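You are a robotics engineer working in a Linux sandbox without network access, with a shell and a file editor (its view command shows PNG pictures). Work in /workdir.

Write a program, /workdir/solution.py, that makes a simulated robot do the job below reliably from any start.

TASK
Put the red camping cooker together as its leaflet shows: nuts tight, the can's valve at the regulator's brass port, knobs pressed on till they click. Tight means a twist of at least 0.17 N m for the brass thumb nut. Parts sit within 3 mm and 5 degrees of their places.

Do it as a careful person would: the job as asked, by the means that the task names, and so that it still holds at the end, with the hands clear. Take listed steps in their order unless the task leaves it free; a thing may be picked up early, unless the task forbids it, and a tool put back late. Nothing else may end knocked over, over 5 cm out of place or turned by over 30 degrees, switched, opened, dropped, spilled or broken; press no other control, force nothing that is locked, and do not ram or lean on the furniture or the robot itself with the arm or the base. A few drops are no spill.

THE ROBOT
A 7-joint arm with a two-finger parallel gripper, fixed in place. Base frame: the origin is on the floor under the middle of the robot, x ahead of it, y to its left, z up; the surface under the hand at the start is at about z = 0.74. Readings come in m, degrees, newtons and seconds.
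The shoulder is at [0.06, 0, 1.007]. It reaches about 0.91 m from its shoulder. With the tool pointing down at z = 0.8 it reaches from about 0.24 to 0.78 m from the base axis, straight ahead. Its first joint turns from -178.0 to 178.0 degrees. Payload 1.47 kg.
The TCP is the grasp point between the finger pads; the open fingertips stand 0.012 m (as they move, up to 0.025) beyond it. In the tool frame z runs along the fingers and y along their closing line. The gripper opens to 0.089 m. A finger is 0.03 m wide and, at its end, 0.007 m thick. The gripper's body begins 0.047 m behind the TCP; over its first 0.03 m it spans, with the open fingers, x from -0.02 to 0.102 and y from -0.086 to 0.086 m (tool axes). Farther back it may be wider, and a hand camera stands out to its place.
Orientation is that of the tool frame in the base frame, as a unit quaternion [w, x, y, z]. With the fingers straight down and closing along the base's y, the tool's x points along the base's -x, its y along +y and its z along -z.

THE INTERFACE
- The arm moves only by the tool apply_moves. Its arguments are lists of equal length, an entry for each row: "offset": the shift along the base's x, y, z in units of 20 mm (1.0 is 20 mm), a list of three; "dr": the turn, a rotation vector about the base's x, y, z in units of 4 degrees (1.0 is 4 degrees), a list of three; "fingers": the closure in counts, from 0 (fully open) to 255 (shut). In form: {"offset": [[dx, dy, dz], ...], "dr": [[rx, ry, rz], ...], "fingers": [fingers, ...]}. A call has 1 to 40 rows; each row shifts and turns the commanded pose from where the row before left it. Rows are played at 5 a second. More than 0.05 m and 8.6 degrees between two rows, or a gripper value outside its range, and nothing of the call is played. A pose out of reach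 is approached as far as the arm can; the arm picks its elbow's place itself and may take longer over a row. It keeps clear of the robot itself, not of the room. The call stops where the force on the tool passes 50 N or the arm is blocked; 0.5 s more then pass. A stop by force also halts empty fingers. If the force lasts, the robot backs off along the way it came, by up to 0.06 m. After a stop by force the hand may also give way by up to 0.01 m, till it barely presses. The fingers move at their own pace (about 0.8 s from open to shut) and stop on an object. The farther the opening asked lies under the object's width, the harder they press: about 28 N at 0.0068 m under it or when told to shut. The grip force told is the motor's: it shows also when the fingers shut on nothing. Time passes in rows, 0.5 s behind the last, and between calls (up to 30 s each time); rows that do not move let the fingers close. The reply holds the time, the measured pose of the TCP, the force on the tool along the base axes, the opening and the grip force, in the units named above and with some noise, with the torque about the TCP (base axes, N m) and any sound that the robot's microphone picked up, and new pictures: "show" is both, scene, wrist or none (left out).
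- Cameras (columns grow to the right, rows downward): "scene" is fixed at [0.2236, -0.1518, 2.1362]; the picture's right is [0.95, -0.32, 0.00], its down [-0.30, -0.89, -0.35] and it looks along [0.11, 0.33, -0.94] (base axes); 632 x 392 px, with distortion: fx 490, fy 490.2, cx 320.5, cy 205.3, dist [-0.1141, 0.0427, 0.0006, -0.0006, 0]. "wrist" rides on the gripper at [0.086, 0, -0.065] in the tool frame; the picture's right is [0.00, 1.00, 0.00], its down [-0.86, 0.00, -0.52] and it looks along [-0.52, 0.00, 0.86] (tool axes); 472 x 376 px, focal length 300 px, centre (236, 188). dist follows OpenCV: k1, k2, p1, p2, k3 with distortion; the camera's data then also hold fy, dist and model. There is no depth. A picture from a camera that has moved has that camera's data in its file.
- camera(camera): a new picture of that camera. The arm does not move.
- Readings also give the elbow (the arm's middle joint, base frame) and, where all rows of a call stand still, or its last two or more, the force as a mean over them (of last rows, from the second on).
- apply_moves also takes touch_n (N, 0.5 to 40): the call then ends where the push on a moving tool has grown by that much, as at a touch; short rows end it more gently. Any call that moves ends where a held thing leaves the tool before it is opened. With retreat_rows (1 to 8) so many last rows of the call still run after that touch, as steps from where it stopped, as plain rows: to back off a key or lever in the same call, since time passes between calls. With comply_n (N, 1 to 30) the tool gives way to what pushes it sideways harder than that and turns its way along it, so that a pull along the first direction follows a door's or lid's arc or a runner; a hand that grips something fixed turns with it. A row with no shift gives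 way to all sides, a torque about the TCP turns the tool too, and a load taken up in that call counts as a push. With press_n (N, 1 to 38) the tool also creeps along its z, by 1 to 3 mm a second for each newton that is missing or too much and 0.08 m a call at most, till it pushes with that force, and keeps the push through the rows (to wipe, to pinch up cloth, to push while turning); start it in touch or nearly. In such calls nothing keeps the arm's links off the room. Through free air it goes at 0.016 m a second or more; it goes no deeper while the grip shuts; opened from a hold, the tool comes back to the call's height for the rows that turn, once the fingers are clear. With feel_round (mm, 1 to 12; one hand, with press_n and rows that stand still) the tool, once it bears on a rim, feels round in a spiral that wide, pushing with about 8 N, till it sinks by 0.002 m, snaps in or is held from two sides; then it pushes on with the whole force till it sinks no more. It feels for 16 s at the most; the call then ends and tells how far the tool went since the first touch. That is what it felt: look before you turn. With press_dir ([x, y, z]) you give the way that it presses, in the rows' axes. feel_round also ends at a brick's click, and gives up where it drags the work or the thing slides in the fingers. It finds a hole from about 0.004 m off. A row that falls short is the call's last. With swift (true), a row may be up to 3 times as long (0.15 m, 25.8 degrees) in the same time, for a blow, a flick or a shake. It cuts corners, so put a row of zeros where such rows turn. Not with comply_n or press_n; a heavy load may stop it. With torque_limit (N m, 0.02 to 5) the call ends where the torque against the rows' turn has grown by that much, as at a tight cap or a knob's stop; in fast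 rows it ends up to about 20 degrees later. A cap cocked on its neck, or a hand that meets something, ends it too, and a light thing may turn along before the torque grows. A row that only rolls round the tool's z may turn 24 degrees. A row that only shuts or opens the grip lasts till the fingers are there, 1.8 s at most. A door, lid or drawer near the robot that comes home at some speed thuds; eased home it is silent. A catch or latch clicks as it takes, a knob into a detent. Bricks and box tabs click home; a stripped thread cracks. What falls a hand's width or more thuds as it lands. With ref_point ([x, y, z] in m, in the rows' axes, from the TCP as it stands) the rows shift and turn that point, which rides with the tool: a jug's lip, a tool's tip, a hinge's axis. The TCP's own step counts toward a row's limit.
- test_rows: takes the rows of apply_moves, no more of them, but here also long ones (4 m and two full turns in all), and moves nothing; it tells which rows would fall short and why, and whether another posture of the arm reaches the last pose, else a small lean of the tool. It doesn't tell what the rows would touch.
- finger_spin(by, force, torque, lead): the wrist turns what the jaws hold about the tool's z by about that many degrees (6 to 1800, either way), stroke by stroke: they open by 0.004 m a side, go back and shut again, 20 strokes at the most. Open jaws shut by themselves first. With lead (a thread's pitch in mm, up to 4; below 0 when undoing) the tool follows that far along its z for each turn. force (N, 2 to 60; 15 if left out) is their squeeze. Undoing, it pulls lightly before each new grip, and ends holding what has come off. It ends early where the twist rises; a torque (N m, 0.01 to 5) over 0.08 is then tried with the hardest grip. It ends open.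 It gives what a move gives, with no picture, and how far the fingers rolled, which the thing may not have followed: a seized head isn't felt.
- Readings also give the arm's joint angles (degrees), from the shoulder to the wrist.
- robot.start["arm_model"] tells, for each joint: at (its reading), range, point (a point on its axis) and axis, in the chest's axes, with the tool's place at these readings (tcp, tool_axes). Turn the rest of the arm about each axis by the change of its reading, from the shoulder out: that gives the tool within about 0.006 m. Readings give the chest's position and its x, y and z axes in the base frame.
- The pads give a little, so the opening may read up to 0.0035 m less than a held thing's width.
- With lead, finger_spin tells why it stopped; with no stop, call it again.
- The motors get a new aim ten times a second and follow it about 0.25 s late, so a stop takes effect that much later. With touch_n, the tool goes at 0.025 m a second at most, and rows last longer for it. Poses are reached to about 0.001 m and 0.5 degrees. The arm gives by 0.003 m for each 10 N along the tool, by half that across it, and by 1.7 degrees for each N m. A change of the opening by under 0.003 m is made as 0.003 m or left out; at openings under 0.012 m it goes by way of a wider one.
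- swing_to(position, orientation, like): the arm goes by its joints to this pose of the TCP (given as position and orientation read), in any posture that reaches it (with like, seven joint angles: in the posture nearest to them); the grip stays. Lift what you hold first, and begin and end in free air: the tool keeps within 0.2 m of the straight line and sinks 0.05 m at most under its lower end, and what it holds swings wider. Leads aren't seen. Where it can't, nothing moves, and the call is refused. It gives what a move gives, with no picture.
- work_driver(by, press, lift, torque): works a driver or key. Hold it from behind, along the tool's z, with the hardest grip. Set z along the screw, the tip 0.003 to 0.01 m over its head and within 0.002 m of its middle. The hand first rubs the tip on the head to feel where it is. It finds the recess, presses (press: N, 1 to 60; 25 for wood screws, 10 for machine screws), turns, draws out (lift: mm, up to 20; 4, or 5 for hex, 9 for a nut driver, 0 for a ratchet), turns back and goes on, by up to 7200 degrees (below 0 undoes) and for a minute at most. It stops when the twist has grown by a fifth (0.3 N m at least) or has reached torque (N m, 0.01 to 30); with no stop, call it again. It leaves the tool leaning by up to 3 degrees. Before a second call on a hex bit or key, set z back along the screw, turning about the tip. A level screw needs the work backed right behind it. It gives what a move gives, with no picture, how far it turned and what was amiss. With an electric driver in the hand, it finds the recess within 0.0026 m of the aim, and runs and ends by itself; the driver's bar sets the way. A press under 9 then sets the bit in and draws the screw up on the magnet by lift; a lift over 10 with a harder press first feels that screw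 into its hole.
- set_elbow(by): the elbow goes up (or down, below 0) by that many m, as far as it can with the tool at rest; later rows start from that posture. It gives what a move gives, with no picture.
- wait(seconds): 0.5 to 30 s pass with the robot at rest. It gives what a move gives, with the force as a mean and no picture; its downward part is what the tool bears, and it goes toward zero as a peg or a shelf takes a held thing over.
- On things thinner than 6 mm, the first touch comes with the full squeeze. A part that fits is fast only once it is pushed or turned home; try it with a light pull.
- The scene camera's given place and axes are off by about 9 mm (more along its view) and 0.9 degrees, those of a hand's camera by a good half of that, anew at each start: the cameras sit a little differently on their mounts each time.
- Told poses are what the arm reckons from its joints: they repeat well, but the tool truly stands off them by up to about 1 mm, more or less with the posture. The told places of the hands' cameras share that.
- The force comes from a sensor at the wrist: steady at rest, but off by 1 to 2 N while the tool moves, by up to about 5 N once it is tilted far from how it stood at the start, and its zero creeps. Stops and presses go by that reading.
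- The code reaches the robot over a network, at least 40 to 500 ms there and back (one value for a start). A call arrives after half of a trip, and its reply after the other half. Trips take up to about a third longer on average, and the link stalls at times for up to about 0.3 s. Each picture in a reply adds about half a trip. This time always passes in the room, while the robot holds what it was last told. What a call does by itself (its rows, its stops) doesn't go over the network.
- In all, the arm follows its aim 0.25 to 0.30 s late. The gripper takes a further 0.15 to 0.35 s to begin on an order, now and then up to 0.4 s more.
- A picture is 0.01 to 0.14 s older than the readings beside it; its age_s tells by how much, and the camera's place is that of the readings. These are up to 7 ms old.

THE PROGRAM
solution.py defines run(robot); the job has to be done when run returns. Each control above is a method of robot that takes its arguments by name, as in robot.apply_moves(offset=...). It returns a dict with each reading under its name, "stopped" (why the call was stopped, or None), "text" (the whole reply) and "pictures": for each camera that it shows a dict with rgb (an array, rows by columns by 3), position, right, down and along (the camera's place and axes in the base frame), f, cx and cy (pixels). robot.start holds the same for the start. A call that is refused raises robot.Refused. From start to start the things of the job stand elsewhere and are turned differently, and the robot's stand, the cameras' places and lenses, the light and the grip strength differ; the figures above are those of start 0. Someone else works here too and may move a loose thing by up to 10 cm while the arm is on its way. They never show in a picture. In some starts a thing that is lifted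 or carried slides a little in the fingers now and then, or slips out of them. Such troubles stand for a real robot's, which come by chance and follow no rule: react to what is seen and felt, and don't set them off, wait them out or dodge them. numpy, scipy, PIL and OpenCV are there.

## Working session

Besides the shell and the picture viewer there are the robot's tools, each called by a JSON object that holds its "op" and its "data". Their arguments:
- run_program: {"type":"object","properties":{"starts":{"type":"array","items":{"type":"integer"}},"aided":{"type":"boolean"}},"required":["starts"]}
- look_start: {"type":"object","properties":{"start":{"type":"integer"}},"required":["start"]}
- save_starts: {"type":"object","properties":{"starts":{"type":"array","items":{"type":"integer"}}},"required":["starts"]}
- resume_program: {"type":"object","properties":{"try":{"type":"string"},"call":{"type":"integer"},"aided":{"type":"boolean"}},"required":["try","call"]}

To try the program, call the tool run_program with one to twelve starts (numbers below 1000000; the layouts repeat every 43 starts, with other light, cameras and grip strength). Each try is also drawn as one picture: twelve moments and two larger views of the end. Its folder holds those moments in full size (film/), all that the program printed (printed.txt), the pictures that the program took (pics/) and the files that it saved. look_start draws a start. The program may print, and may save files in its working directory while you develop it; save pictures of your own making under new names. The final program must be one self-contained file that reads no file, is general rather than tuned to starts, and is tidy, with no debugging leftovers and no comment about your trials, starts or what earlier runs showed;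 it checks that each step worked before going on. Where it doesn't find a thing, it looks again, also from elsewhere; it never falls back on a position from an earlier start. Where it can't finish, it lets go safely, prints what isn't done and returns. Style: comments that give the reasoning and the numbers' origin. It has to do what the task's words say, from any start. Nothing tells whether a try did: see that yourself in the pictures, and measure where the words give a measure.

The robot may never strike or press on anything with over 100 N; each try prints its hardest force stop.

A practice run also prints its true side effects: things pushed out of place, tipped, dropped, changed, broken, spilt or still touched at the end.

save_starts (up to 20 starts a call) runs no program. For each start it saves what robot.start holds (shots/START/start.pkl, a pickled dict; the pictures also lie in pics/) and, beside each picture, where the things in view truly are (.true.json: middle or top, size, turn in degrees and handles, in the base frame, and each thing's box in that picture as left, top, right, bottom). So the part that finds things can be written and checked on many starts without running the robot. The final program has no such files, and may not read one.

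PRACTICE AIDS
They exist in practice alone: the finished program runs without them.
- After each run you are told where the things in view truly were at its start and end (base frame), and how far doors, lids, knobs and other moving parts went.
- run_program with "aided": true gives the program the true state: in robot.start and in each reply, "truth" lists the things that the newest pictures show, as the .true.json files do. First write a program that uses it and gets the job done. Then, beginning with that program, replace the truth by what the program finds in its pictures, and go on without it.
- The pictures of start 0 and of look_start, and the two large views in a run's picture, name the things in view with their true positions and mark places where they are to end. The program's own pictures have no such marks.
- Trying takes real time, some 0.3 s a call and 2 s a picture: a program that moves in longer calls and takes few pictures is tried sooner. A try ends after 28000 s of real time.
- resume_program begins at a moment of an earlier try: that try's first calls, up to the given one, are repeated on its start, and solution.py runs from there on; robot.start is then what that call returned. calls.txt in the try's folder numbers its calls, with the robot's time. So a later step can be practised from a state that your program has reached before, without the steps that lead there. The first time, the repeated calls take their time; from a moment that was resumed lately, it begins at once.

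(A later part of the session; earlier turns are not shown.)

```bash
cd /workdir && cat dev/p0_head.py dev/p1_geom.py dev/p5_arm.py dev/p6_room.py
```

```text
"""Assemble the red camping cooker in the order of its leaflet.

Lengths are in mm and angles in degrees; metres appear only where the robot is spoken to.
Poses are 4x4 matrices.  The dimensions of the things were measured on calibrated close-up
pictures; where the things stand is found anew from the cameras each time.
"""
import itertools
from dataclasses import dataclass, field
from functools import cache, cached_property, partial

import cv2
import numpy as np
from scipy.spatial import cKDTree
from scipy.spatial.transform import Rotation


# ---------------------------------------------------------------- geometry

inverse = np.linalg.inv


def turn(axis, degrees):
    """4x4 rotation about 'x', 'y' or 'z'."""
    c, s = np.cos(np.radians(degrees)), np.sin(np.radians(degrees))
    i, j = {"x": (1, 2), "y": (2, 0), "z": (0, 1)}[axis]
    m = np.eye(4)
    m[i, i], m[i, j], m[j, i], m[j, j] = c, -s, s, c
    return m


def shift(x, y=None, z=None):
    m = np.eye(4)
    m[:3, 3] = x if y is None else (x, y, z)
    return m


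def upright(x, y, z, yaw=0.0):
    return shift(x, y, z) @ turn("z", yaw)


def screw(six):
    """Pose from a shift (mm) and a rotation vector (degrees)."""
    m = shift(six[:3])
    m[:3, :3] = cv2.Rodrigues(np.radians(np.asarray(six[3:], float)))[0]
    return m


def unscrew(pose):
    return np.r_[pose[:3, 3], Rotation.from_matrix(pose[:3, :3]).as_rotvec(degrees=True)]


def carry(pose, points):
    return np.asarray(points, float) @ pose[:3, :3].T + pose[:3, 3]


def wrap(degrees, period=360.0):
    return (degrees + period / 2) % period - period / 2


def heading(vector):
    return float(np.degrees(np.arctan2(vector[1], vector[0])))


def lean_of(pose):
    """Angle between the pose's z axis and the vertical, whichever way up."""
    return float(np.degrees(np.arccos(min(1.0, abs(pose[2, 2])))))


def raised(pose, by):
    return shift(0, 0, by) @ pose


def span(reach, step):
    """Values from -reach to reach, step apart, with 0 among them."""
    n = int(reach / step)
    return np.arange(-n, n + 1) * float(step)


# ---------------------------------------------------------------- the hand and the arm

OPEN = 88.8
DOWN = turn("x", 180)
MOUNT = shift(86, 0, -65) @ turn("y", -31.11) @ turn("z", 90)    # the hand camera as it is stated
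# Narrower than the joints' ranges: with its elbow stretched to under 50 degrees the arm is so
# near its reach that it misses poses by centimetres, and behind it stands its own mast.
LOWEST = np.array([-170, -32, -170, 50, -165, -85, -168])
HIGHEST = np.array([170, 110, 170, 175, 165, 165, 168])


class Trouble(Exception):
    """A step did not work out."""


class NoWay(Trouble):
    """A pose is out of reach or the way to it is blocked."""


def tip_depth(gap):
    """How far the fingertips stand beyond the TCP: they swing on links 55 mm long."""
    return float(np.sqrt(55 ** 2 - (gap / 2 - 8.9) ** 2) - 30)


@cache
def hand_boxes(gap):
    """Boxes (low corner, high corner) round the hand, in the tool frame."""
    g, t = gap / 2, tip_depth(gap)
    finger = [((-16, g, t - 45), (16, g + 6.5, t)),             # pad
              ((-14, g, t - 45), (14, g + 12, t - 16)),         # rib
              ((-17, g, t - 62), (17, g + 24, t - 39)),         # knuckle
              ((-20, g, -90), (20, g + 42, t - 58))]            # links
    other = [((x0, -y1, z0), (x1, -y0, z1)) for (x0, y0, z0), (x1, y1, z1) in finger]
    body = [((-20, -g, -80), (20, g, -47)), ((-42, -62, -150), (42, 62, -75)),
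            ((66, -22, -90), (104, 22, -47)), ((30, -12, -150), (90, 12, -80))]
    return np.array(finger + other + body, float)


@cache
def finger_shape(gap):
    """The fingers as they hide things from the hand camera, with a rim of 1 mm for their blur."""
    s = Shape()
    for (x0, y0, z0), (x1, y1, z1) in hand_boxes(gap)[[0, 1, 2, 4, 5, 6]]:
        s.block(x0 - 1, x1 + 1, y0 - 0.5, y1 + 0.5, z0, z1 + 1, edges="")
    return s


class Arm:
    """The robot's controls in mm and 4x4 poses, and its kinematics."""

    def __init__(self, robot):
        self.robot = robot
        model, chest = robot.start["arm_model"], np.array(robot.start["chest position"])
        self.rest = np.array(model["at"])
        self.pivots = 1000 * (np.array(model["point"]) + chest)
        self.axes = np.array(model["axis"]) / np.linalg.norm(model["axis"], axis=1, keepdims=True)
        self.rest_tool = shift(1000 * (np.array(model["tcp"]) + chest))
        self.rest_tool[:3, :3] = Rotation.from_matrix(np.array(model["tool_axes"]).T).as_matrix()
        self.mount = MOUNT
        self.opening = OPEN
        self.clicked = False
        self.read(robot.start)

    def forward(self, joints):
        """Tool poses, joint pivots and joint axes for rows of joint angles."""
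        turns = self.axes * np.radians(joints - self.rest)[..., None]
        turns = Rotation.from_rotvec(turns.reshape(-1, 3)).as_matrix().reshape(-1, 7, 3, 3)
        link = np.tile(np.eye(4), (len(joints), 1, 1))
        step, pivots, axes = link.copy(), [], []
        for i in range(7):
            pivots.append(link[:, :3, :3] @ self.pivots[i] + link[:, :3, 3])
            axes.append(link[:, :3, :3] @ self.axes[i])
            step[:, :3, :3], step[:, :3, 3] = turns[:, i], self.pivots[i] - turns[:, i] @ self.pivots[i]
            link = link @ step
        return link @ self.rest_tool, np.stack(pivots, 1), np.stack(axes, 1)

    def solve(self, poses, swivel=0.0):
        """Elbow-up joint angles for tool poses, with the third joint held at swivel.

        Also gives the degrees left to the nearest joint limit, below 0 where out of reach.
        """
        poses, free = np.asarray(poses), [0, 1, 3, 4, 5, 6]
        wrist = poses[:, :3, 3] - 250 * poses[:, :3, 2] - self.pivots[0]
        joints = np.tile([0, 10, swivel, 100, 0, 80, 0.0], (len(poses), 1))
        joints[:, 0] = np.degrees(np.arctan2(wrist[:, 1], wrist[:, 0])) - 0.8 * swivel
        joints[:, 6] = joints[:, 0] - np.degrees(np.arctan2(poses[:, 0, 1], -poses[:, 1, 1]))
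        for _ in range(16):
            tool, pivots, axes = self.forward(joints)
            twist = Rotation.from_matrix(poses[:, :3, :3] @ tool[:, :3, :3].transpose(0, 2, 1)).as_rotvec()
            error = np.c_[poses[:, :3, 3] - tool[:, :3, 3], 300 * twist]
            rows = np.concatenate([np.cross(axes, tool[:, None, :3, 3] - pivots), 300 * axes], 2)[:, free]
            step = np.degrees(np.linalg.solve(rows @ rows.transpose(0, 2, 1) + 100 * np.eye(6),
                                              rows @ error[..., None])[..., 0])
            joints[:, free] += step * np.minimum(1, 25 / (np.abs(step).max(1, keepdims=True) + 1e-9))
        joints = wrap(joints)
        margin = np.minimum(joints - LOWEST, HIGHEST - joints).min(1)
        return joints, np.where(np.linalg.norm(error, axis=1) < 0.5, margin, -99.0)

    def read(self, reply):
        self.reply = reply
        self.tool = shift(1000 * np.array(reply["position"]))
        self.tool[:3, :3] = Rotation.from_quat(np.roll(reply["orientation"], -1)).as_matrix()
        self.joints = np.array(reply["joint angles"], float)
        self.gap = 1000 * reply["finger_gap"]
        self.force = np.array(reply.get("mean force", reply["wrist_force"]), float)
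        self.clicked |= "snap" in str(reply.get("heard"))
        note("heard", reply.get("heard"))
        return reply["stopped"]

    def move(self, goal=None, step=25.0, still=0, **options):
        """Go straight to the goal in rows of at most step mm; tells why it stopped, if it did."""
        goal = self.tool if goal is None else goal
        way = goal[:3, 3] - self.tool[:3, 3]
        twist = Rotation.from_matrix(goal[:3, :3] @ self.tool[:3, :3].T).as_rotvec(degrees=True)
        n = int(min(40 - still, max(1, np.ceil(np.linalg.norm(way) / step), np.ceil(np.linalg.norm(twist) / 6))))
        closure = round(float(np.clip(255 * (1 - self.opening / OPEN), 0, 255)))
        return self.read(self.robot.apply_moves(
            offset=[(way / n / 20).tolist()] * n + [[0, 0, 0]] * still,
            dr=[(twist / n / 4).tolist()] * n + [[0, 0, 0]] * still,
            fingers=[closure] * (n + still), **options))

    def swing(self, joints):
        pose = self.forward(joints[None])[0][0]
        try:
            stopped = self.read(self.robot.swing_to(
                position=(pose[:3, 3] / 1000).tolist(), like=joints.tolist(),
                orientation=np.roll(Rotation.from_matrix(pose[:3, :3]).as_quat(), 1).tolist()))
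        except self.robot.Refused as refusal:
            raise NoWay(f"the arm refused a swing: {refusal}") from refusal
        if stopped:
            raise Trouble(f"a swing was stopped: {stopped}")

    def fingers(self, opening):
        self.opening = opening
        self.move(still=2)

    def look(self):
        """A view from the hand camera.  Its stated axes are finer than the tool's quaternion."""
        picture = self.robot.camera(camera="wrist")["pictures"]["wrist"]
        tool = self.tool.copy()
        tool[:3, :3] = camera_pose(picture)[:3, :3] @ MOUNT[:3, :3].T
        return View(picture, tool @ self.mount, tool, self.gap)


# ---------------------------------------------------------------- finding room to move

HOVER = 45.0                # from this far above a grip, the camera looks straight at the thing
SWIVELS = (0, 30, -30)      # the elbow off to one side gets the wrist's roll past its limit
LEANS = (0, 10, -10, 20, -20, 30, -30, 40, -40, 50, -50)


def box_corners(boxes):
    return np.array([[box[i][0], box[j][1], box[k][2]]
                     for box in boxes for i, j, k in itertools.product((0, 1), repeat=3)])


def folded(azimuth, roll):
    """Joint angles that hold the tool upright, high and near the base, clear of everything."""
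    return np.array([azimuth, -10, 0, 115, 0, 75, roll], float)


def wide(width):
    """The opening on the way down to a thing."""
    return min(OPEN, width + 13)


def loose(width):
    """The opening that lets a thing go; the fingers make no change under 3 mm, nor below 12 mm."""
    return min(OPEN, max(width + 5, 13))


@dataclass(eq=False)
class Grip:
    hand: np.ndarray        # the tool's pose in the frame of the thing
    width: float
    cost: float
    swivel: float = 0


@cache
def usual_grips(kind, leans):
    """Grips on an upright thing; the tool leans about the line on which the jaws close.

    A leaning finger takes the thing near its low corner, which keeps that corner off the table.
    """
    return [Grip(shift(hold.tips) @ shift(0, 0, 7 * abs(np.sin(np.radians(lean)))) @ turn("z", jaw) @ DOWN
                 @ turn("y", lean) @ shift(8 * np.clip(lean / 20, -1, 1), 0, -tip_depth(hold.width)),
                 hold.width, (lean / 12) ** 2 + rank)
            for lean in leans for rank, hold in enumerate(kind.holds) for jaw in hold.jaws]


def slanted_grips(kind, poses):
    """Grips that turn a fallen thing from one pose to the other.

    In both the jaws close level and the fingers, 30 mm wide, point down and end 1 mm off the
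    ground.  Within that they get the pinch as far onto their pads as they can.
    """
    grips, side, grounds = [], span(15, 0.5), [kind.ground(pose) + 1 for pose in poses]
    for hold, lean, which in itertools.product(kind.pinches, range(-180, 180, 6), (0, 1)):
        frame = shift(hold.tips) @ turn("z", hold.jaws[which]) @ DOWN @ turn("y", lean)
        tools = [pose @ frame for pose in poses]
        if all(tool[2, 2] < -0.25 and abs(tool[2, 1]) < 0.1 for tool in tools):
            depth = np.min([(tool[2, 3] - ground + side * tool[2, 0] - 15 * abs(tool[2, 0])) / -tool[2, 2]
                            for tool, ground in zip(tools, grounds)], axis=0).clip(max=10)
            on_pad = np.minimum(depth, 16 - np.abs(side))
            i = on_pad.argmax()
            if on_pad[i] > 0.5:
                grips.append(Grip(frame @ shift(side[i], 0, depth[i] - tip_depth(hold.width)), hold.width,
                                  sum((lean_of(tool) / 25) ** 2 for tool in tools) + 6 / on_pad[i]))
    return grips


def pair(grips, take, put):
    """The cheapest of the grips that both finders allow, as each of them gives it, or None."""
    best, best_cost = None, np.inf
    for grip in sorted(grips, key=lambda g: g.cost):
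        first = grip.cost < best_cost and take(grip)
        second = first and grip.cost + first.cost < best_cost and put(grip)
        if second and grip.cost + first.cost + second.cost < best_cost:
            best, best_cost = (first, second), grip.cost + first.cost + second.cost
    return best


class Room:
    """What stands where, and how near the robot comes to it."""

    def __init__(self, arm):
        self.arm = arm
        self.things = []
        self.swivel = 0                     # that of the last route
        self.table = None
        self.walls = np.zeros((0, 4))       # rows n with n . (x, y, z, 1) = distance from a wall

    def set_table(self, pose):
        """The table stands in a corner, 30 mm from the walls; all three far sides count as walls."""
        self.table = pose
        sides = [(-1, 0, 0, TABLE_X + 30), (1, 0, 0, TABLE_X + 30), (0, -1, 0, TABLE_Y + 30)]
        self.walls = np.array(sides) @ inverse(pose)

    def cloud(self, without=None, near=None):
        """Surface points of the things; near a pose, only those that a hand there could reach."""
        points = np.vstack([np.zeros((0, 3))] + [carry(t.pose, t.kind.shape.skin)
                                                 for t in self.things if t is not without])
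        if near is not None:
            away, up = np.linalg.norm(points[:, :2] - near[:2, 3], axis=1), points[:, 2] - near[2, 3]
            points = points[(up > -12) & (away < 110 + 3 * np.maximum(up, 0))]
        return points

    def clearance(self, joints, gap, cloud, load=None):
        """The least distance, up to 30 mm, of hand, load (a box in the tool frame) and forearm.

        Walls count as 10 mm nearer, being known less well than the things.  To the pads the table
        counts as 6 mm farther, since its height is known best and they have to come close to it.
        """
        tools, pivots, _ = self.arm.forward(joints[None])
        tool, elbow, wrist = tools[0], pivots[0, 3], pivots[0, 5]
        boxes = hand_boxes(round(gap))
        boxes = boxes if load is None else np.vstack([boxes, load[None]])
        p = carry(inverse(tool), cloud)
        p = p[((p > boxes[:, 0].min(0) - 30) & (p < boxes[:, 1].max(0) + 30)).all(1)]
        x, y, z = np.abs(p.T[:, None] - boxes.mean(1).T[..., None]) - np.ptp(boxes, axis=1).T[..., None] / 2
        least = np.maximum(np.maximum(x, y), z).min(initial=30)
        corners = carry(tool, box_corners(boxes))
        balls = np.vstack([carry(tool, [(0, 0, -190), (0, 0, -250)]), np.linspace(wrist, elbow, 5)])
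        radii = np.array([50, 50, 90, 80, 70, 70, 80])
        high = cloud[cloud[:, 2] > balls[:, 2].min() - 120]
        least = min(least, (np.linalg.norm(high[:, None] - balls, axis=2) - radii).min(initial=30))
        for wall in self.walls:
            least = min(least, (corners @ wall[:3]).min() + wall[3] - 10,
                        (balls @ wall[:3] - radii).min() + wall[3] - 10)
        heights = corners[:, 2].reshape(-1, 8).min(1) - TABLE
        heights[[0, 4]] += 6
        return min(least, heights.min(), (balls[:, 2] - radii).min() - TABLE)

    def masked(self, point, eye):
        """Whether the cooker stands between the eye and the point."""
        back = inverse(self.things[0].pose)
        return bool(COOKER.shape.hides(carry(back, [point]), carry(back, eye))[0])

    def grip_finder(self, thing, pose, taking):
        """A function that gives the cheapest way to have a Grip on the thing at this pose, or None.

        It chooses among the thing's equal turns and the elbow's swivels.  Costs grow as joint
        limits and obstacles come near, and the arm must also reach the pose HOVER higher.
        """
        kind, others = thing.kind, self.cloud(thing, pose)
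        turns = kind.alike if lean_of(pose) < 30 else [np.eye(4)]

        @cache
        def cheapest(grip):
            checks = [(loose(grip.width), others)]
            if taking:
                checks = [(wide(grip.width), others), (grip.width, others),
                          (wide(grip.width), carry(pose, kind.shape.skin))]
            hands, options = np.array(turns) @ grip.hand, []
            for swivel in SWIVELS:
                joints, margin = self.arm.solve(np.vstack([pose @ hands, raised(pose, HOVER) @ hands]), swivel)
                margin = np.minimum(margin[:len(hands)], margin[len(hands):])
                options += [(12 / (margin[i] + 3) + abs(swivel) / 30 + (lean_of(turns[i]) / 20) ** 2
                             + abs(joints[i, 6]) / 500, i, swivel, joints[i])
                            for i in np.flatnonzero(margin > 0)]
            best, seen = None, set()
            for cost, i, swivel, joints in sorted(options, key=lambda option: option[0]):
                if (best and cost + 0.3 > best.cost) or i in seen:
                    continue
                seen.add(i)
                least = min(self.clearance(joints, gap, cloud) for gap, cloud in checks)
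                cost += max(0, 10 / max(least, 1e-3) - 2.5)
                if taking:
                    cost += 2 * self.masked(carry(pose @ hands[i], (0, 0, tip_depth(grip.width))),
                                            (pose @ hands[i] @ MOUNT)[:3, 3])
                cost += 3 * any(np.allclose(hands[i], hand) for hand in thing.tried)
                if least > 0.7 and (best is None or cost < best.cost):
                    best = Grip(hands[i], grip.width, cost, swivel)
            return best
        return cheapest

    def stopovers(self, thing, rest=np.eye(4)):
        """Poses on the table, in easy reach, that leave the most room round the thing when it rests so."""
        radius = thing.kind.shape.radius
        grid = np.array([(x, y, 0) for x in span(TABLE_X, 20) for y in span(TABLE_Y, 20)])
        spots = carry(self.table, grid)
        free = np.minimum(cKDTree(self.cloud(thing)[:, :2]).query(spots[:, :2])[0],
                          ((TABLE_X, TABLE_Y) - np.abs(grid[:, :2])).min(1) - 20) - radius
        merit = np.minimum(free, 70) - 0.3 * np.maximum(np.abs(np.hypot(spots[:, 0], spots[:, 1]) - 520) - 100, 0)
        merit = np.where(free > 8, merit - 0.01 * np.linalg.norm(spots - thing.pose[:3, 3], axis=1), -np.inf)
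        for _ in range(4):
            if merit.max() == -np.inf:
                return
            spot = spots[merit.argmax()]
            merit[np.linalg.norm(spots - spot, axis=1) < 100] = -np.inf
            for yaw in (0,) if thing.kind.is_round(rest) else (-90, 90, 0, 180):
                yield upright(*spot, heading(spot) + yaw) @ rest

    def way(self, thing, seat):
        """Grips to take the thing and to put it, and the stopover to put it at first, if one is needed.

        What stands very near, very far or by a wall cannot be taken as its seat needs it held.
        """
        kind = thing.kind
        if thing.pose[2, 2] < 0.75:
            return self.way_up(thing, seat)
        grips = usual_grips(kind, (0,) if kind is NUT else LEANS)       # a nut is spun about the tool's own axis
        take, put = self.grip_finder(thing, thing.pose, True), self.grip_finder(thing, seat, False)
        direct = pair(grips, take, put)
        if direct:
            return *direct, None
        for spot in self.stopovers(thing):
            if pair(grips, self.grip_finder(thing, spot, True), put):
                first = pair(usual_grips(kind, LEANS), take, self.grip_finder(thing, spot, False))
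                if first:
                    return *first, spot
        raise NoWay(f"there is no room to take the {kind.name} and put it in its place")

    def way_up(self, thing, seat):
        """The same for a fallen thing.  One grip turns it by a right angle, so upside down it takes two."""
        kind = thing.kind
        now = kind.lying(max(kind.falls, key=lambda fall: fall[2, :3] @ thing.pose[2, :3]))
        then = kind.lying(kind.falls[0]) if now[2, 2] < -0.5 else np.eye(4)
        # A pan arm would hardly stay standing on its thin foot, so it goes straight to its seat if it can.
        ends = [seat] * (kind is PAN_ARM) + list(self.stopovers(thing, then))
        puts = [self.grip_finder(thing, end, False) for end in ends]
        take, righting = self.grip_finder(thing, thing.pose, True), slanted_grips(kind, (now, then))
        for end, put in zip(ends, puts):
            found = pair(righting, take, put)
            if found:
                return *found, None if end is seat else end
        # It points the wrong way for the slanted hand, so it is first laid elsewhere, turned.
        steep = sorted(slanted_grips(kind, (now, now)), key=lambda grip: grip.cost)[:24]
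        for spot in self.stopovers(thing, now):
            again = self.grip_finder(thing, spot, True)
            if any(pair(righting, again, put) for put in puts[:5]):
                found = pair(steep, take, self.grip_finder(thing, spot, False))
                if found:
                    return *found, spot
        raise NoWay(f"there is no room to set the fallen {kind.name} upright")

    def aloft(self, tool, swivel, height, corners):
        """Joints with the hand and its load that high over the table, drawn in if out of reach."""
        rise = max(0.0, TABLE + height - carry(tool, corners)[:, 2].min())
        outward = np.r_[tool[:2, 3], 0] / np.linalg.norm(tool[:2, 3])
        pulls = (0, -15, 15, -30, 30, -60, 60, -100, 100, -150)
        joints, margin = self.arm.solve([shift(pull * outward) @ raised(tool, rise) for pull in pulls], swivel)
        return joints[np.argmax(margin > -3)] if (margin > -3).any() else None

    def route(self, goal, swivel, held=None, load=None):
        """Joint angles to swing through on the way to the goal: as low as is clear.

        The least height, 75 mm, passes over any loose part, also one that has been moved unseen.
        """
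        arm, cloud = self.arm, self.cloud(held)
        joints, margin = arm.solve([goal], swivel)
        if margin[0] < -5:
            raise NoWay("a pose is out of reach")
        start, end = arm.joints, joints[0]
        boxes = hand_boxes(round(arm.gap))
        corners = box_corners(boxes if load is None else np.vstack([boxes, load[None]]))
        at_start, at_end = (self.clearance(q, arm.gap, cloud, load) for q in (start, end))
        if at_end < 0:
            raise NoWay("there is no room at a pose")
        ample = min(22, at_start - 2, at_end - 2)
        for wanted, drawn_in, height in itertools.product((ample, min(ample, 5)), (False, True), (75, 110, 150, 220, 300)):
            first, last = self.aloft(arm.tool, self.swivel, height, corners), self.aloft(goal, swivel, height, corners)
            if first is None or last is None:
                continue
            stops = [start, first, last, end]
            if drawn_in:
                stops[2:2] = [folded(q[0] + 0.8 * q[2], q[6]) for q in (first, last)]
            path = [start]
            for stop in stops[1:]:
                if np.abs(stop - path[-1]).max() > 1:
                    # A swing may stray only 0.2 m from the straight line, so wide ones are split.
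                    path.extend(np.linspace(path[-1], stop, int(abs(stop[0] - path[-1][0]) / 55) + 2)[1:])
            between = (q for a, b in zip(path, path[1:])
                       for q in np.linspace(a, b, int(np.abs((b - a) * (3, 3, 2, 2, 1, 1, 0.5)).max() / 6) + 2)[1:])
            if all(self.clearance(q, arm.gap, cloud, load) > wanted for q in between):
                self.swivel = swivel
                return path[1:]
        raise NoWay("there is no clear way for the arm")
```

```bash
cd /workdir && cat dev/p7_search.py dev/p8_job.py
```

```text
# ---------------------------------------------------------------- searching

class Plan:
    """The views' edges laid on level planes and averaged: a plan of the place, height by height.

    An edge that truly lies at a plane's height falls on the same spot from every view, while
    edges at other heights smear out.
    """
    CELL = 1.5

    def __init__(self, views, frame, half_x, half_y, hiders=()):
        self.views, self.size = views, (int(2 * half_x / self.CELL), int(2 * half_y / self.CELL))
        self.corner = frame @ shift(-half_x, -half_y, 0)
        self.masks, self.levels = [], {}
        for view in views:
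            mask = np.zeros(view.image.shape[:2], np.uint8)
            mask[3:-3, 3:-3] = 1
            clouds = [carry(t.pose, t.kind.shape.points) for t in hiders]
            if view.tool is not None:
                clouds += [carry(view.tool, box_corners([box])) for box in hand_boxes(round(view.gap))[[0, 1, 4, 5]]]
            for cloud in clouds:
                cv2.fillConvexPoly(mask, cv2.convexHull(view.project(cloud).clip(-9e3, 9e3).astype(np.int32)), 0)
            self.masks.append(cv2.erode(mask, np.ones((5, 5))))

    def flatten(self, z, layer):
        """The mean over the views of layer(view, warp), where warp lays a picture on the height z."""
        total, count = 0.0, np.float32(0.5)
        for view, mask in zip(self.views, self.masks):
            to_camera = (inverse(view.pose) @ self.corner @ shift(0, 0, z))[:3, [0, 1, 3]]
            lens = np.array([[view.f, 0, view.centre[0]], [0, view.f, view.centre[1]], [0, 0, 1]])
            warp = partial(cv2.warpPerspective, M=lens @ to_camera * (self.CELL, self.CELL, 1), dsize=self.size,
                           flags=cv2.INTER_LINEAR | cv2.WARP_INVERSE_MAP)
            seen = warp(mask)[..., None]
            total, count = total + seen * layer(view, warp), count + seen
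        return total / count

    def level(self, z):
        if z not in self.levels:
            self.levels[z] = self.flatten(z, lambda view, warp: edge_field(warp(view.image), view.floor)[0])
        return self.levels[z]

    def candidates(self, kind, rest, count, yaws=None, taken=()):
        """The likeliest poses of a thing that rests so, off the places of the things in taken.

        Big things are sought on a coarser plan, so that steps of 4 degrees do for all sizes.
        """
        points, tangents = kind.shape.edges(carry(inverse(rest), (0, 0, 5000)))
        points, tangents = carry(rest, points), tangents @ rest[:3, :3].T
        flat = np.flatnonzero(np.abs(tangents[:, 2]) < 0.3)
        flat = flat[np.linspace(0, len(flat) - 1, min(len(flat), 90)).astype(int)]
        points, tangents = points[flat], tangents[flat]
        radius = np.hypot(points[:, 0], points[:, 1]).max()
        coarser = int(max(1, radius / 25 / self.CELL + 0.5))
        cell, rim = coarser * self.CELL, int(radius / coarser / self.CELL) + 2
        heights, width, height = 4 * np.round(points[:, 2] / 4), self.size[0] // coarser, self.size[1] // coarser
        fields = {z: np.pad(cv2.resize(self.level(z)[:height * coarser, :width * coarser], (width, height),
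                                       interpolation=cv2.INTER_AREA).transpose(2, 0, 1),
                            ((0, 0), (rim, rim), (rim, rim))) for z in set(heights)}
        if yaws is None:
            yaws = [0] if kind.is_round(rest) else range(0, 360, 4)
        best, best_yaw = np.full((height, width), -1, np.float32), np.zeros((height, width))
        for yaw in yaws:
            score = np.zeros_like(best)
            cells = np.round(carry(turn("z", yaw), points) / cell).astype(int) + rim
            angles = 2 * (np.arctan2(tangents[:, 1], tangents[:, 0]) + np.radians(yaw + 90))
            for (x, y, _), angle, z in zip(cells, angles, heights):
                for channel, share in zip(fields[z], (np.cos(angle), np.sin(angle))):
                    score = cv2.scaleAdd(channel[y:y + height, x:x + width], share, score)
            best_yaw[score > best] = yaw
            best = np.maximum(best, score)
        paint = self.flatten(np.median(heights), lambda view, warp: warp(np.float32(view.painted(kind.colour)))[..., None])
        best *= np.minimum(1, 0.3 + 8 * cv2.blur(cv2.resize(paint, (width, height)), (2 * rim - 3,) * 2))
        for thing in taken:
            outline = carry(inverse(self.corner) @ thing.pose, thing.kind.shape.points)[:, :2] / cell
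            outline = cv2.convexHull(outline.round().astype(np.int32))
            cv2.fillConvexPoly(best, outline, -1)
            cv2.polylines(best, [outline], True, -1, int(14 / cell) + 1)    # no part is narrower than this
        poses = []
        for _ in range(count):
            y, x = np.unravel_index(best.argmax(), best.shape)
            place = np.array([x, y]) * cell + (cell - self.CELL) / 2
            poses.append(self.corner @ upright(*place, 0, best_yaw[y, x]) @ rest)
            cv2.circle(best, (int(x), int(y)), max(4, rim // 4), -1, -1)
        return poses, cell


def tint(views, kind, pose, blockers=()):
    """The share of a thing's surface in sight that has its colour."""
    skin = kind.shape.skin[len(kind.shape.points):]
    skin, hits = skin[::len(skin) // 150 + 1], []
    for view in views if kind.colour != "any" else ():
        facing = carry(pose, skin[~kind.shape.hides(skin, carry(inverse(pose), view.pose[:3, 3]))])
        u, v = view.project(facing[view.shows(facing, blockers)]).round().astype(int).T
        hits.extend(view.painted(kind.colour)[v, u])
    return float(np.mean(hits)) if hits else 1.0


def sighting(plan, kind, rest, known, yaws=None):
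    """The best fit of a thing that rests so, and its merit from 0 to 1: its edges, if its colour is there."""
    poses, cell = plan.candidates(kind, rest, 5, yaws, known)
    found = []
    for pose in poses:
        blockers = hiding(known, pose)
        pose, edges = sharpen(plan.views, kind, pose, 1.5 * cell, blockers)
        # Only small marks tell the plate's quarter turns apart, and the regulator's half turns.
        if kind is DRIP_PLATE:
            turns = [pose, pose @ turn("z", 90)]
            pose = max(turns, key=lambda p: sweep(plan.views, stud_holes_shape(), [p], blockers)[0])
        elif kind is REGULATOR and lean_of(pose) < 1:
            turned = sharpen(plan.views, kind, pose @ turn("z", 180), 3, blockers)
            pose, edges = max((pose, edges), turned, key=lambda f: f[1])
        found.append((pose, edges * min(1, 0.3 + 7 * tint(plan.views, kind, pose, blockers))))
    return max(found, key=lambda f: f[1])


def hiding(things, pose):
    """Shapes and poses of those things that stand near enough to hide something at this pose."""
    return [(t.kind.shape, t.pose) for t in things
            if np.linalg.norm(t.pose[:3, 3] - pose[:3, 3]) < 110 + 1.3 * t.kind.shape.radius]


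def aim(eye, target, roll=0.0):
    """The tool pose that has the camera at eye look at target; at roll 0 it is on the hand's far side."""
    along = (target - eye) / np.linalg.norm(target - eye)
    right = np.cross(along, turn("z", heading(eye) + roll)[:3, 0])
    right /= np.linalg.norm(right)
    camera = shift(eye)
    camera[:3, :3] = np.array([right, np.cross(along, right), along]).T
    return camera @ inverse(MOUNT)


def reddest_spot(view):
    """Where, within the arm's reach, the view shows the most red at about the cooker's height."""
    spots = view.on_level(np.argwhere(view.painted("red"))[:, ::-1], TABLE + 60)
    spots = spots[np.hypot(spots[:, 0], spots[:, 1]) < 900]
    spots = spots[::len(spots) // 600 + 1]
    if len(spots) < 20:
        return None
    near = np.linalg.norm(spots[:, None] - spots, axis=2) < 150
    return spots[near[near.sum(1).argmax()]].mean(0)


# ---------------------------------------------------------------- knowing where things are

SURE = 0.5                  # merit from which a sighting counts; chance matches stay under it
# Big things first, so that no small one is found in the details of a big one.
WANTED = (DRIP_PLATE, COVER, RACK, CAN, GUARD, BURNER, BURNER_TOP, FLAME_RING, REGULATOR, BLACK, BLUE, ORANGE, NUT, NUT)


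class Scout:
    """Carries the camera about and keeps the room up to date."""

    def __init__(self, robot):
        self.robot = robot
        self.arm = Arm(robot)
        self.room = Room(self.arm)
        self.cooker = None
        self.held, self.grip = None, None       # the thing in the hand, and its pose in the tool frame

    def travel(self, goal, swivel=0):
        load = None
        if self.held:
            skin = carry(self.grip, self.held.kind.shape.skin)
            load = np.array([skin.min(0), skin.max(0)])
        for choice in sorted(SWIVELS, key=lambda s: abs(s - swivel)):
            try:
                for joints in self.room.route(goal, choice, self.held, load):
                    self.arm.swing(joints)
            except NoWay:
                continue
            if self.arm.move(goal, still=1):
                raise Trouble(f"the arm was stopped on its way: {self.arm.reply['stopped']}")
            return
        raise NoWay("the arm found no clear way to a pose")

    def visit(self, goals):
        """A view from the first of these tool poses that the hand can get to with room to spare."""
        joints, margins = self.arm.solve(goals)
        cloud = self.room.cloud(self.held)
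        for goal, q, margin in zip(goals, joints, margins):
            if margin > 3 and self.room.clearance(q, self.arm.gap, cloud) > 20:
                try:
                    self.travel(goal)
                except NoWay:
                    continue
                return [self.arm.look()]
        return []

    def gaze(self, target, offset, roll=0.0):
        """A view of the target from this offset, or from nearer the base if that is out of reach."""
        eye = target + offset
        inward = -np.r_[eye[:2], 0] / np.linalg.norm(eye[:2])
        return self.visit([aim(eye + pull * inward, target, roll) for pull in (0, 50, -50, 100, -100, 150, 220, 300)])

    def close_up(self, target, sides, distance=200):
        """A slanting view of the target from one of these sides (headings), the steeper the better."""
        goals = []
        for slant, side in itertools.product((31, 15, 45, 60), sides):
            eye = target + carry(turn("z", side) @ turn("y", slant), (0, 0, distance))
            goals += [aim(eye, target, side - heading(eye) + roll) for roll in (0, 180, 90, -90)]
        return self.visit(sorted(goals, key=lambda goal: lean_of(goal) // 10))

    def find_cooker(self):
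        """Look where the scene camera shows red, and failing that all along the front."""
        picture = self.robot.start["pictures"]["scene"]
        guesses = [reddest_spot(View(picture, camera_pose(picture)))]
        guesses += [carry(turn("z", a), (520, 0, TABLE + DECK)) for a in (0, 40, -25, 70)]
        for guess in (g for g in guesses if g is not None):
            # The hand may start close to a wall, so it turns away from there before it unfolds.
            self.arm.swing(folded(heading(guess), self.arm.joints[6]))
            for _ in range(2):
                views = self.gaze(guess, carry(turn("z", heading(guess)), (450, 0, TABLE + 480)) - guess)
                if not views:
                    break
                # Till it is calibrated, the camera may be 15 mm nearer or farther than is stated.
                plan = Plan(views, upright(*guess[:2], TABLE), 350, 350)
                pose, merit = max((sighting(plan, COOKER, shift(0, 0, z), []) for z in span(16, 8)), key=lambda f: f[1])
                note("cooker", unscrew(pose), merit)
                if merit > 0.58:
                    return raised(pose, TABLE - pose[2, 3])
                guess = reddest_spot(views[0])
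                if guess is None:
                    break
        raise Trouble("the cooker was not found")

    def calibrate_camera(self):
        """Find the cooker, and with it how the hand camera truly sits; gives the views taken."""
        for _ in range(3):
            pose, views = self.find_cooker(), []
            self.cooker = Thing(COOKER, pose, mounted=True)
            self.room.things = [self.cooker]
            middle = carry(pose, (0, 0, DECK))
            for roll, slant in ((0, 0), (90, 0), (90, 31), (0, 31), (-90, 31), (-90, 0)):
                offset = carry(turn("z", heading(middle) + roll) @ turn("y", slant), (0, 0, 320))
                views += self.gaze(middle, offset, roll)
            mount, self.cooker.pose, found = calibrate(views, self.arm.mount, pose)
            note("mount", unscrew(inverse(MOUNT) @ mount), unscrew(self.cooker.pose), len(views), found)
            if len(views) >= 4 and found > 0.82:
                self.arm.mount = mount
                return views
        raise Trouble("the views of the cooker do not agree")

    def overview(self):
        """Views of the whole table.  The hand stays near the cooker, away from any wall."""
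        frame = upright(*self.cooker.pose[:2, 3], TABLE, heading(self.cooker.pose[:3, 3]))
        views = []
        for ahead, left in ((-1, -1), (1, -1), (1, 0), (1, 1), (-1, 1), (-1, 0)):
            target = carry(frame, (-20 + 130 * ahead, 290 * left, 0))
            views += self.gaze(target, carry(frame, (-40 + 80 * ahead, 220 * left, 420)) - target)
        return views

    def comb(self):
        """Nearer views of the table, tile by tile."""
        tiles = [(x, y) for x in (-330, -110, 110, 330) for y in (-260, -60, 140) if y < 0 or abs(x) > 200]
        return [view for x, y in tiles for view in self.gaze(carry(self.room.table, (x, y, 0)), (0, 0, 330))]

    def survey(self):
        """Find the table, the leaflet and every part; parts that stay unfound are sought when they are due."""
        views = self.calibrate_camera()
        room, cooker = self.room, self.cooker
        frame = upright(*cooker.pose[:2, 3], TABLE, heading(cooker.pose[:3, 3]) - 90)
        for _ in range(2):
            views += self.overview()
            table, merit = sighting(Plan(views, frame, 720, 620, [cooker]), TABLE_TOP, np.eye(4), [], range(-90, 90, 2))
            note("table", unscrew(table), merit)
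            if merit > 0.55:
                break
        else:
            raise Trouble("the edges of the table were not found")
        room.set_table(table)
        rear = Plan(views, table @ shift(0, TABLE_Y / 2, 0), TABLE_X, TABLE_Y / 2, [cooker])
        leaflet, merit = sighting(rear, LEAFLET, np.eye(4), [], range(-20, 21, 2))
        note("leaflet", unscrew(inverse(table) @ leaflet), merit)
        room.things.append(Thing(LEAFLET, leaflet))
        missing = self.identify(views, WANTED)
        if missing:
            self.identify(self.comb(), missing)

    def identify(self, views, kinds, frame=None, half=(TABLE_X + 25, TABLE_Y + 25), fallen=False):
        """Add to the room the things of these kinds that the views show; gives the kinds not found."""
        room, missing = self.room, []
        hiders = [t for t in room.things if t.kind in (COOKER, LEAFLET)]
        plan = Plan(views, room.table if frame is None else frame, *half, hiders)
        for kind in kinds:
            # The holder is sought together with the pan arms in it.
            stale = [t for t in room.things if kind is RACK and t.kind in (RACK, PAN_ARM) and not t.mounted]
            known = [t for t in room.things if not (t.lost or t in stale or t.kind is CAN_REST)]
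            rests = [shift(0, 0, z) for z in {0, kind.stand}] + [kind.lying(fall) for fall in kind.falls if fallen]
            pose, merit = max((sighting(plan, kind, rest, known) for rest in rests), key=lambda f: f[1])
            new = [Thing(kind, pose)]
            if kind is RACK:
                new, merit = self.racked(views, pose, known)
            elif kind is CAN and not any(t.kind is CAN_REST for t in room.things):
                room.things.append(Thing(CAN_REST, raised(pose, TABLE - pose[2, 3])))
            note("found", kind, pose, merit)
            if merit > SURE:
                stale += [t for t in room.things if t.kind is kind and t.lost][:1]
                room.things = [t for t in room.things if t not in stale] + new
            else:
                missing.append(kind)
        return missing

    def racked(self, views, pose, known):
        """The holder, which may point either way, with the pan arms still in it; and their merit."""
        options, due = [], len(SLOTS) - sum(t.kind is PAN_ARM for t in known)
        for rack in (pose, pose @ turn("z", 180)):
            fits = [sharpen(views, PAN_ARM, rack @ slot, 2, hiding(known, rack)) for slot in SLOTS]
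            merits = np.array([merit for _, merit in fits])
            note("racked", 100 * merits)
            filled = sorted(i for i in np.argsort(-merits)[:due] if merits[i] >= 0.6 * abs(merits.max())) or [0]
            arms = [Thing(PAN_ARM, fits[i][0]) for i in filled]
            options.append(([Thing(RACK, rack)] + arms, 1.5 * merits[filled].mean()))   # a third of their edges is black on black
        return max(options, key=lambda option: option[1])

    def seek(self, kind):
        """A loose thing of this kind.  One that is lost is sought round its last place, then everywhere."""
        for attempt in range(4):
            due = [t for t in self.room.things if t.kind is kind and not t.mounted]
            lost = [t for t in due if t.lost]
            if due and not lost:
                return due[0]
            if attempt == 3:
                raise Trouble(f"the {kind.name} was not found")
            self.arm.fingers(OPEN)
            if lost and attempt == 0:
                spot = np.r_[lost[0].pose[:2, 3], TABLE]
                views, area = self.gaze(spot, (0, 0, 330)), (shift(spot), (200, 200))
                for side in (90, -90):
                    views += self.close_up(spot, [heading(spot) + side, heading(spot) + 1.6 * side], 300)
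            else:
                views, area = self.comb() + (self.overview() if attempt == 2 else []), ()
            if views and self.identify(views, [kind], *area, fallen=True) and kind is PAN_ARM:
                self.identify(views, [RACK], *area)

    def in_sight(self, thing, view):
        """Whether the view shows enough of the thing's edges to judge by."""
        blockers = hiding([t for t in self.room.things if t is not thing], thing.pose)
        return len(view.edges(thing.kind.shape, thing.pose, blockers)[0]) > 15

    def refit(self, thing, views, reach, spread):
        """Fit a thing that is within reach mm of its pose; gives the share of its edges found."""
        shape = thing.kind.shape
        blockers = hiding([t for t in self.room.things if t is not thing], thing.pose)
        poses = nearby(thing.pose, reach, 1.0, (0,) if thing.kind.is_round(thing.pose) else span(reach / 2, 2))
        pose, found = fit(views, shape, poses[sweep(views, shape, poses, blockers).argmax()], spread, blockers)
        note("refit", thing, pose, found, views, blockers)
        thing.pose = pose
        return found

    def assembly(self):
        """The cooker with what is on it, as one shape.  Small parts have too much play to lend their edges."""
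        whole = Shape()
        for thing in self.room.things:
            if thing.mounted:
                whole.include(thing.kind.shape, inverse(self.cooker.pose) @ thing.pose, thing.kind.shape.radius > 80)
        return whole

    def move_assembly(self, pose):
        change = pose @ inverse(self.cooker.pose)
        for thing in self.room.things:
            if thing.mounted:
                thing.pose = change @ thing.pose

    def refit_cooker(self, views, newcomer=None):
        """Fit the cooker to views from where the hand works, so that the arm's own error there cancels.

        One close view tells its turn less well than that is known already.  But it is light, and
        pushing a part in may have shifted and turned it.
        """
        whole = self.assembly()
        blockers = [(newcomer.kind.shape, newcomer.pose) if newcomer else (self.held.kind.shape, views[0].tool @ self.grip)]
        pose, found = fit(views, whole, self.cooker.pose, level(1, 0.3 * (len(views) > 1), 0.7), blockers)
        shifted = best_of(views, whole, nearby(pose, 8, 1, span(2, 0.5)), blockers)
        if not np.allclose(shifted, pose):
            note("SHIFTED", unscrew(inverse(pose) @ shifted), found)
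            pose, found = fit(views, whole, shifted, level(1, 0.5, 0.7), blockers)
        note("refit", self.cooker, pose, found, views, blockers)
        if found > 0.35:
            self.move_assembly(pose)
        elif not newcomer:
            self.cooker.lost = True
            raise Trouble("the cooker is not where it was")

    def refind_cooker(self):
        whole, middle = Kind(COOKER.name, self.assembly(), "red"), carry(self.cooker.pose, (0, 0, DECK))
        views = [view for x in (-90, 90) for view in self.gaze(middle, carry(self.cooker.pose, (x, -90, 450)) - middle)]
        if views:
            pose, merit = sighting(Plan(views, self.cooker.pose, 330, 330), whole, np.eye(4), [], range(-44, 45, 2))
            note("cooker again", unscrew(inverse(self.cooker.pose) @ pose), merit)
            if merit > SURE:
                self.move_assembly(pose)
                self.cooker.lost = False
                return
        raise Trouble("the cooker was not found again")
```

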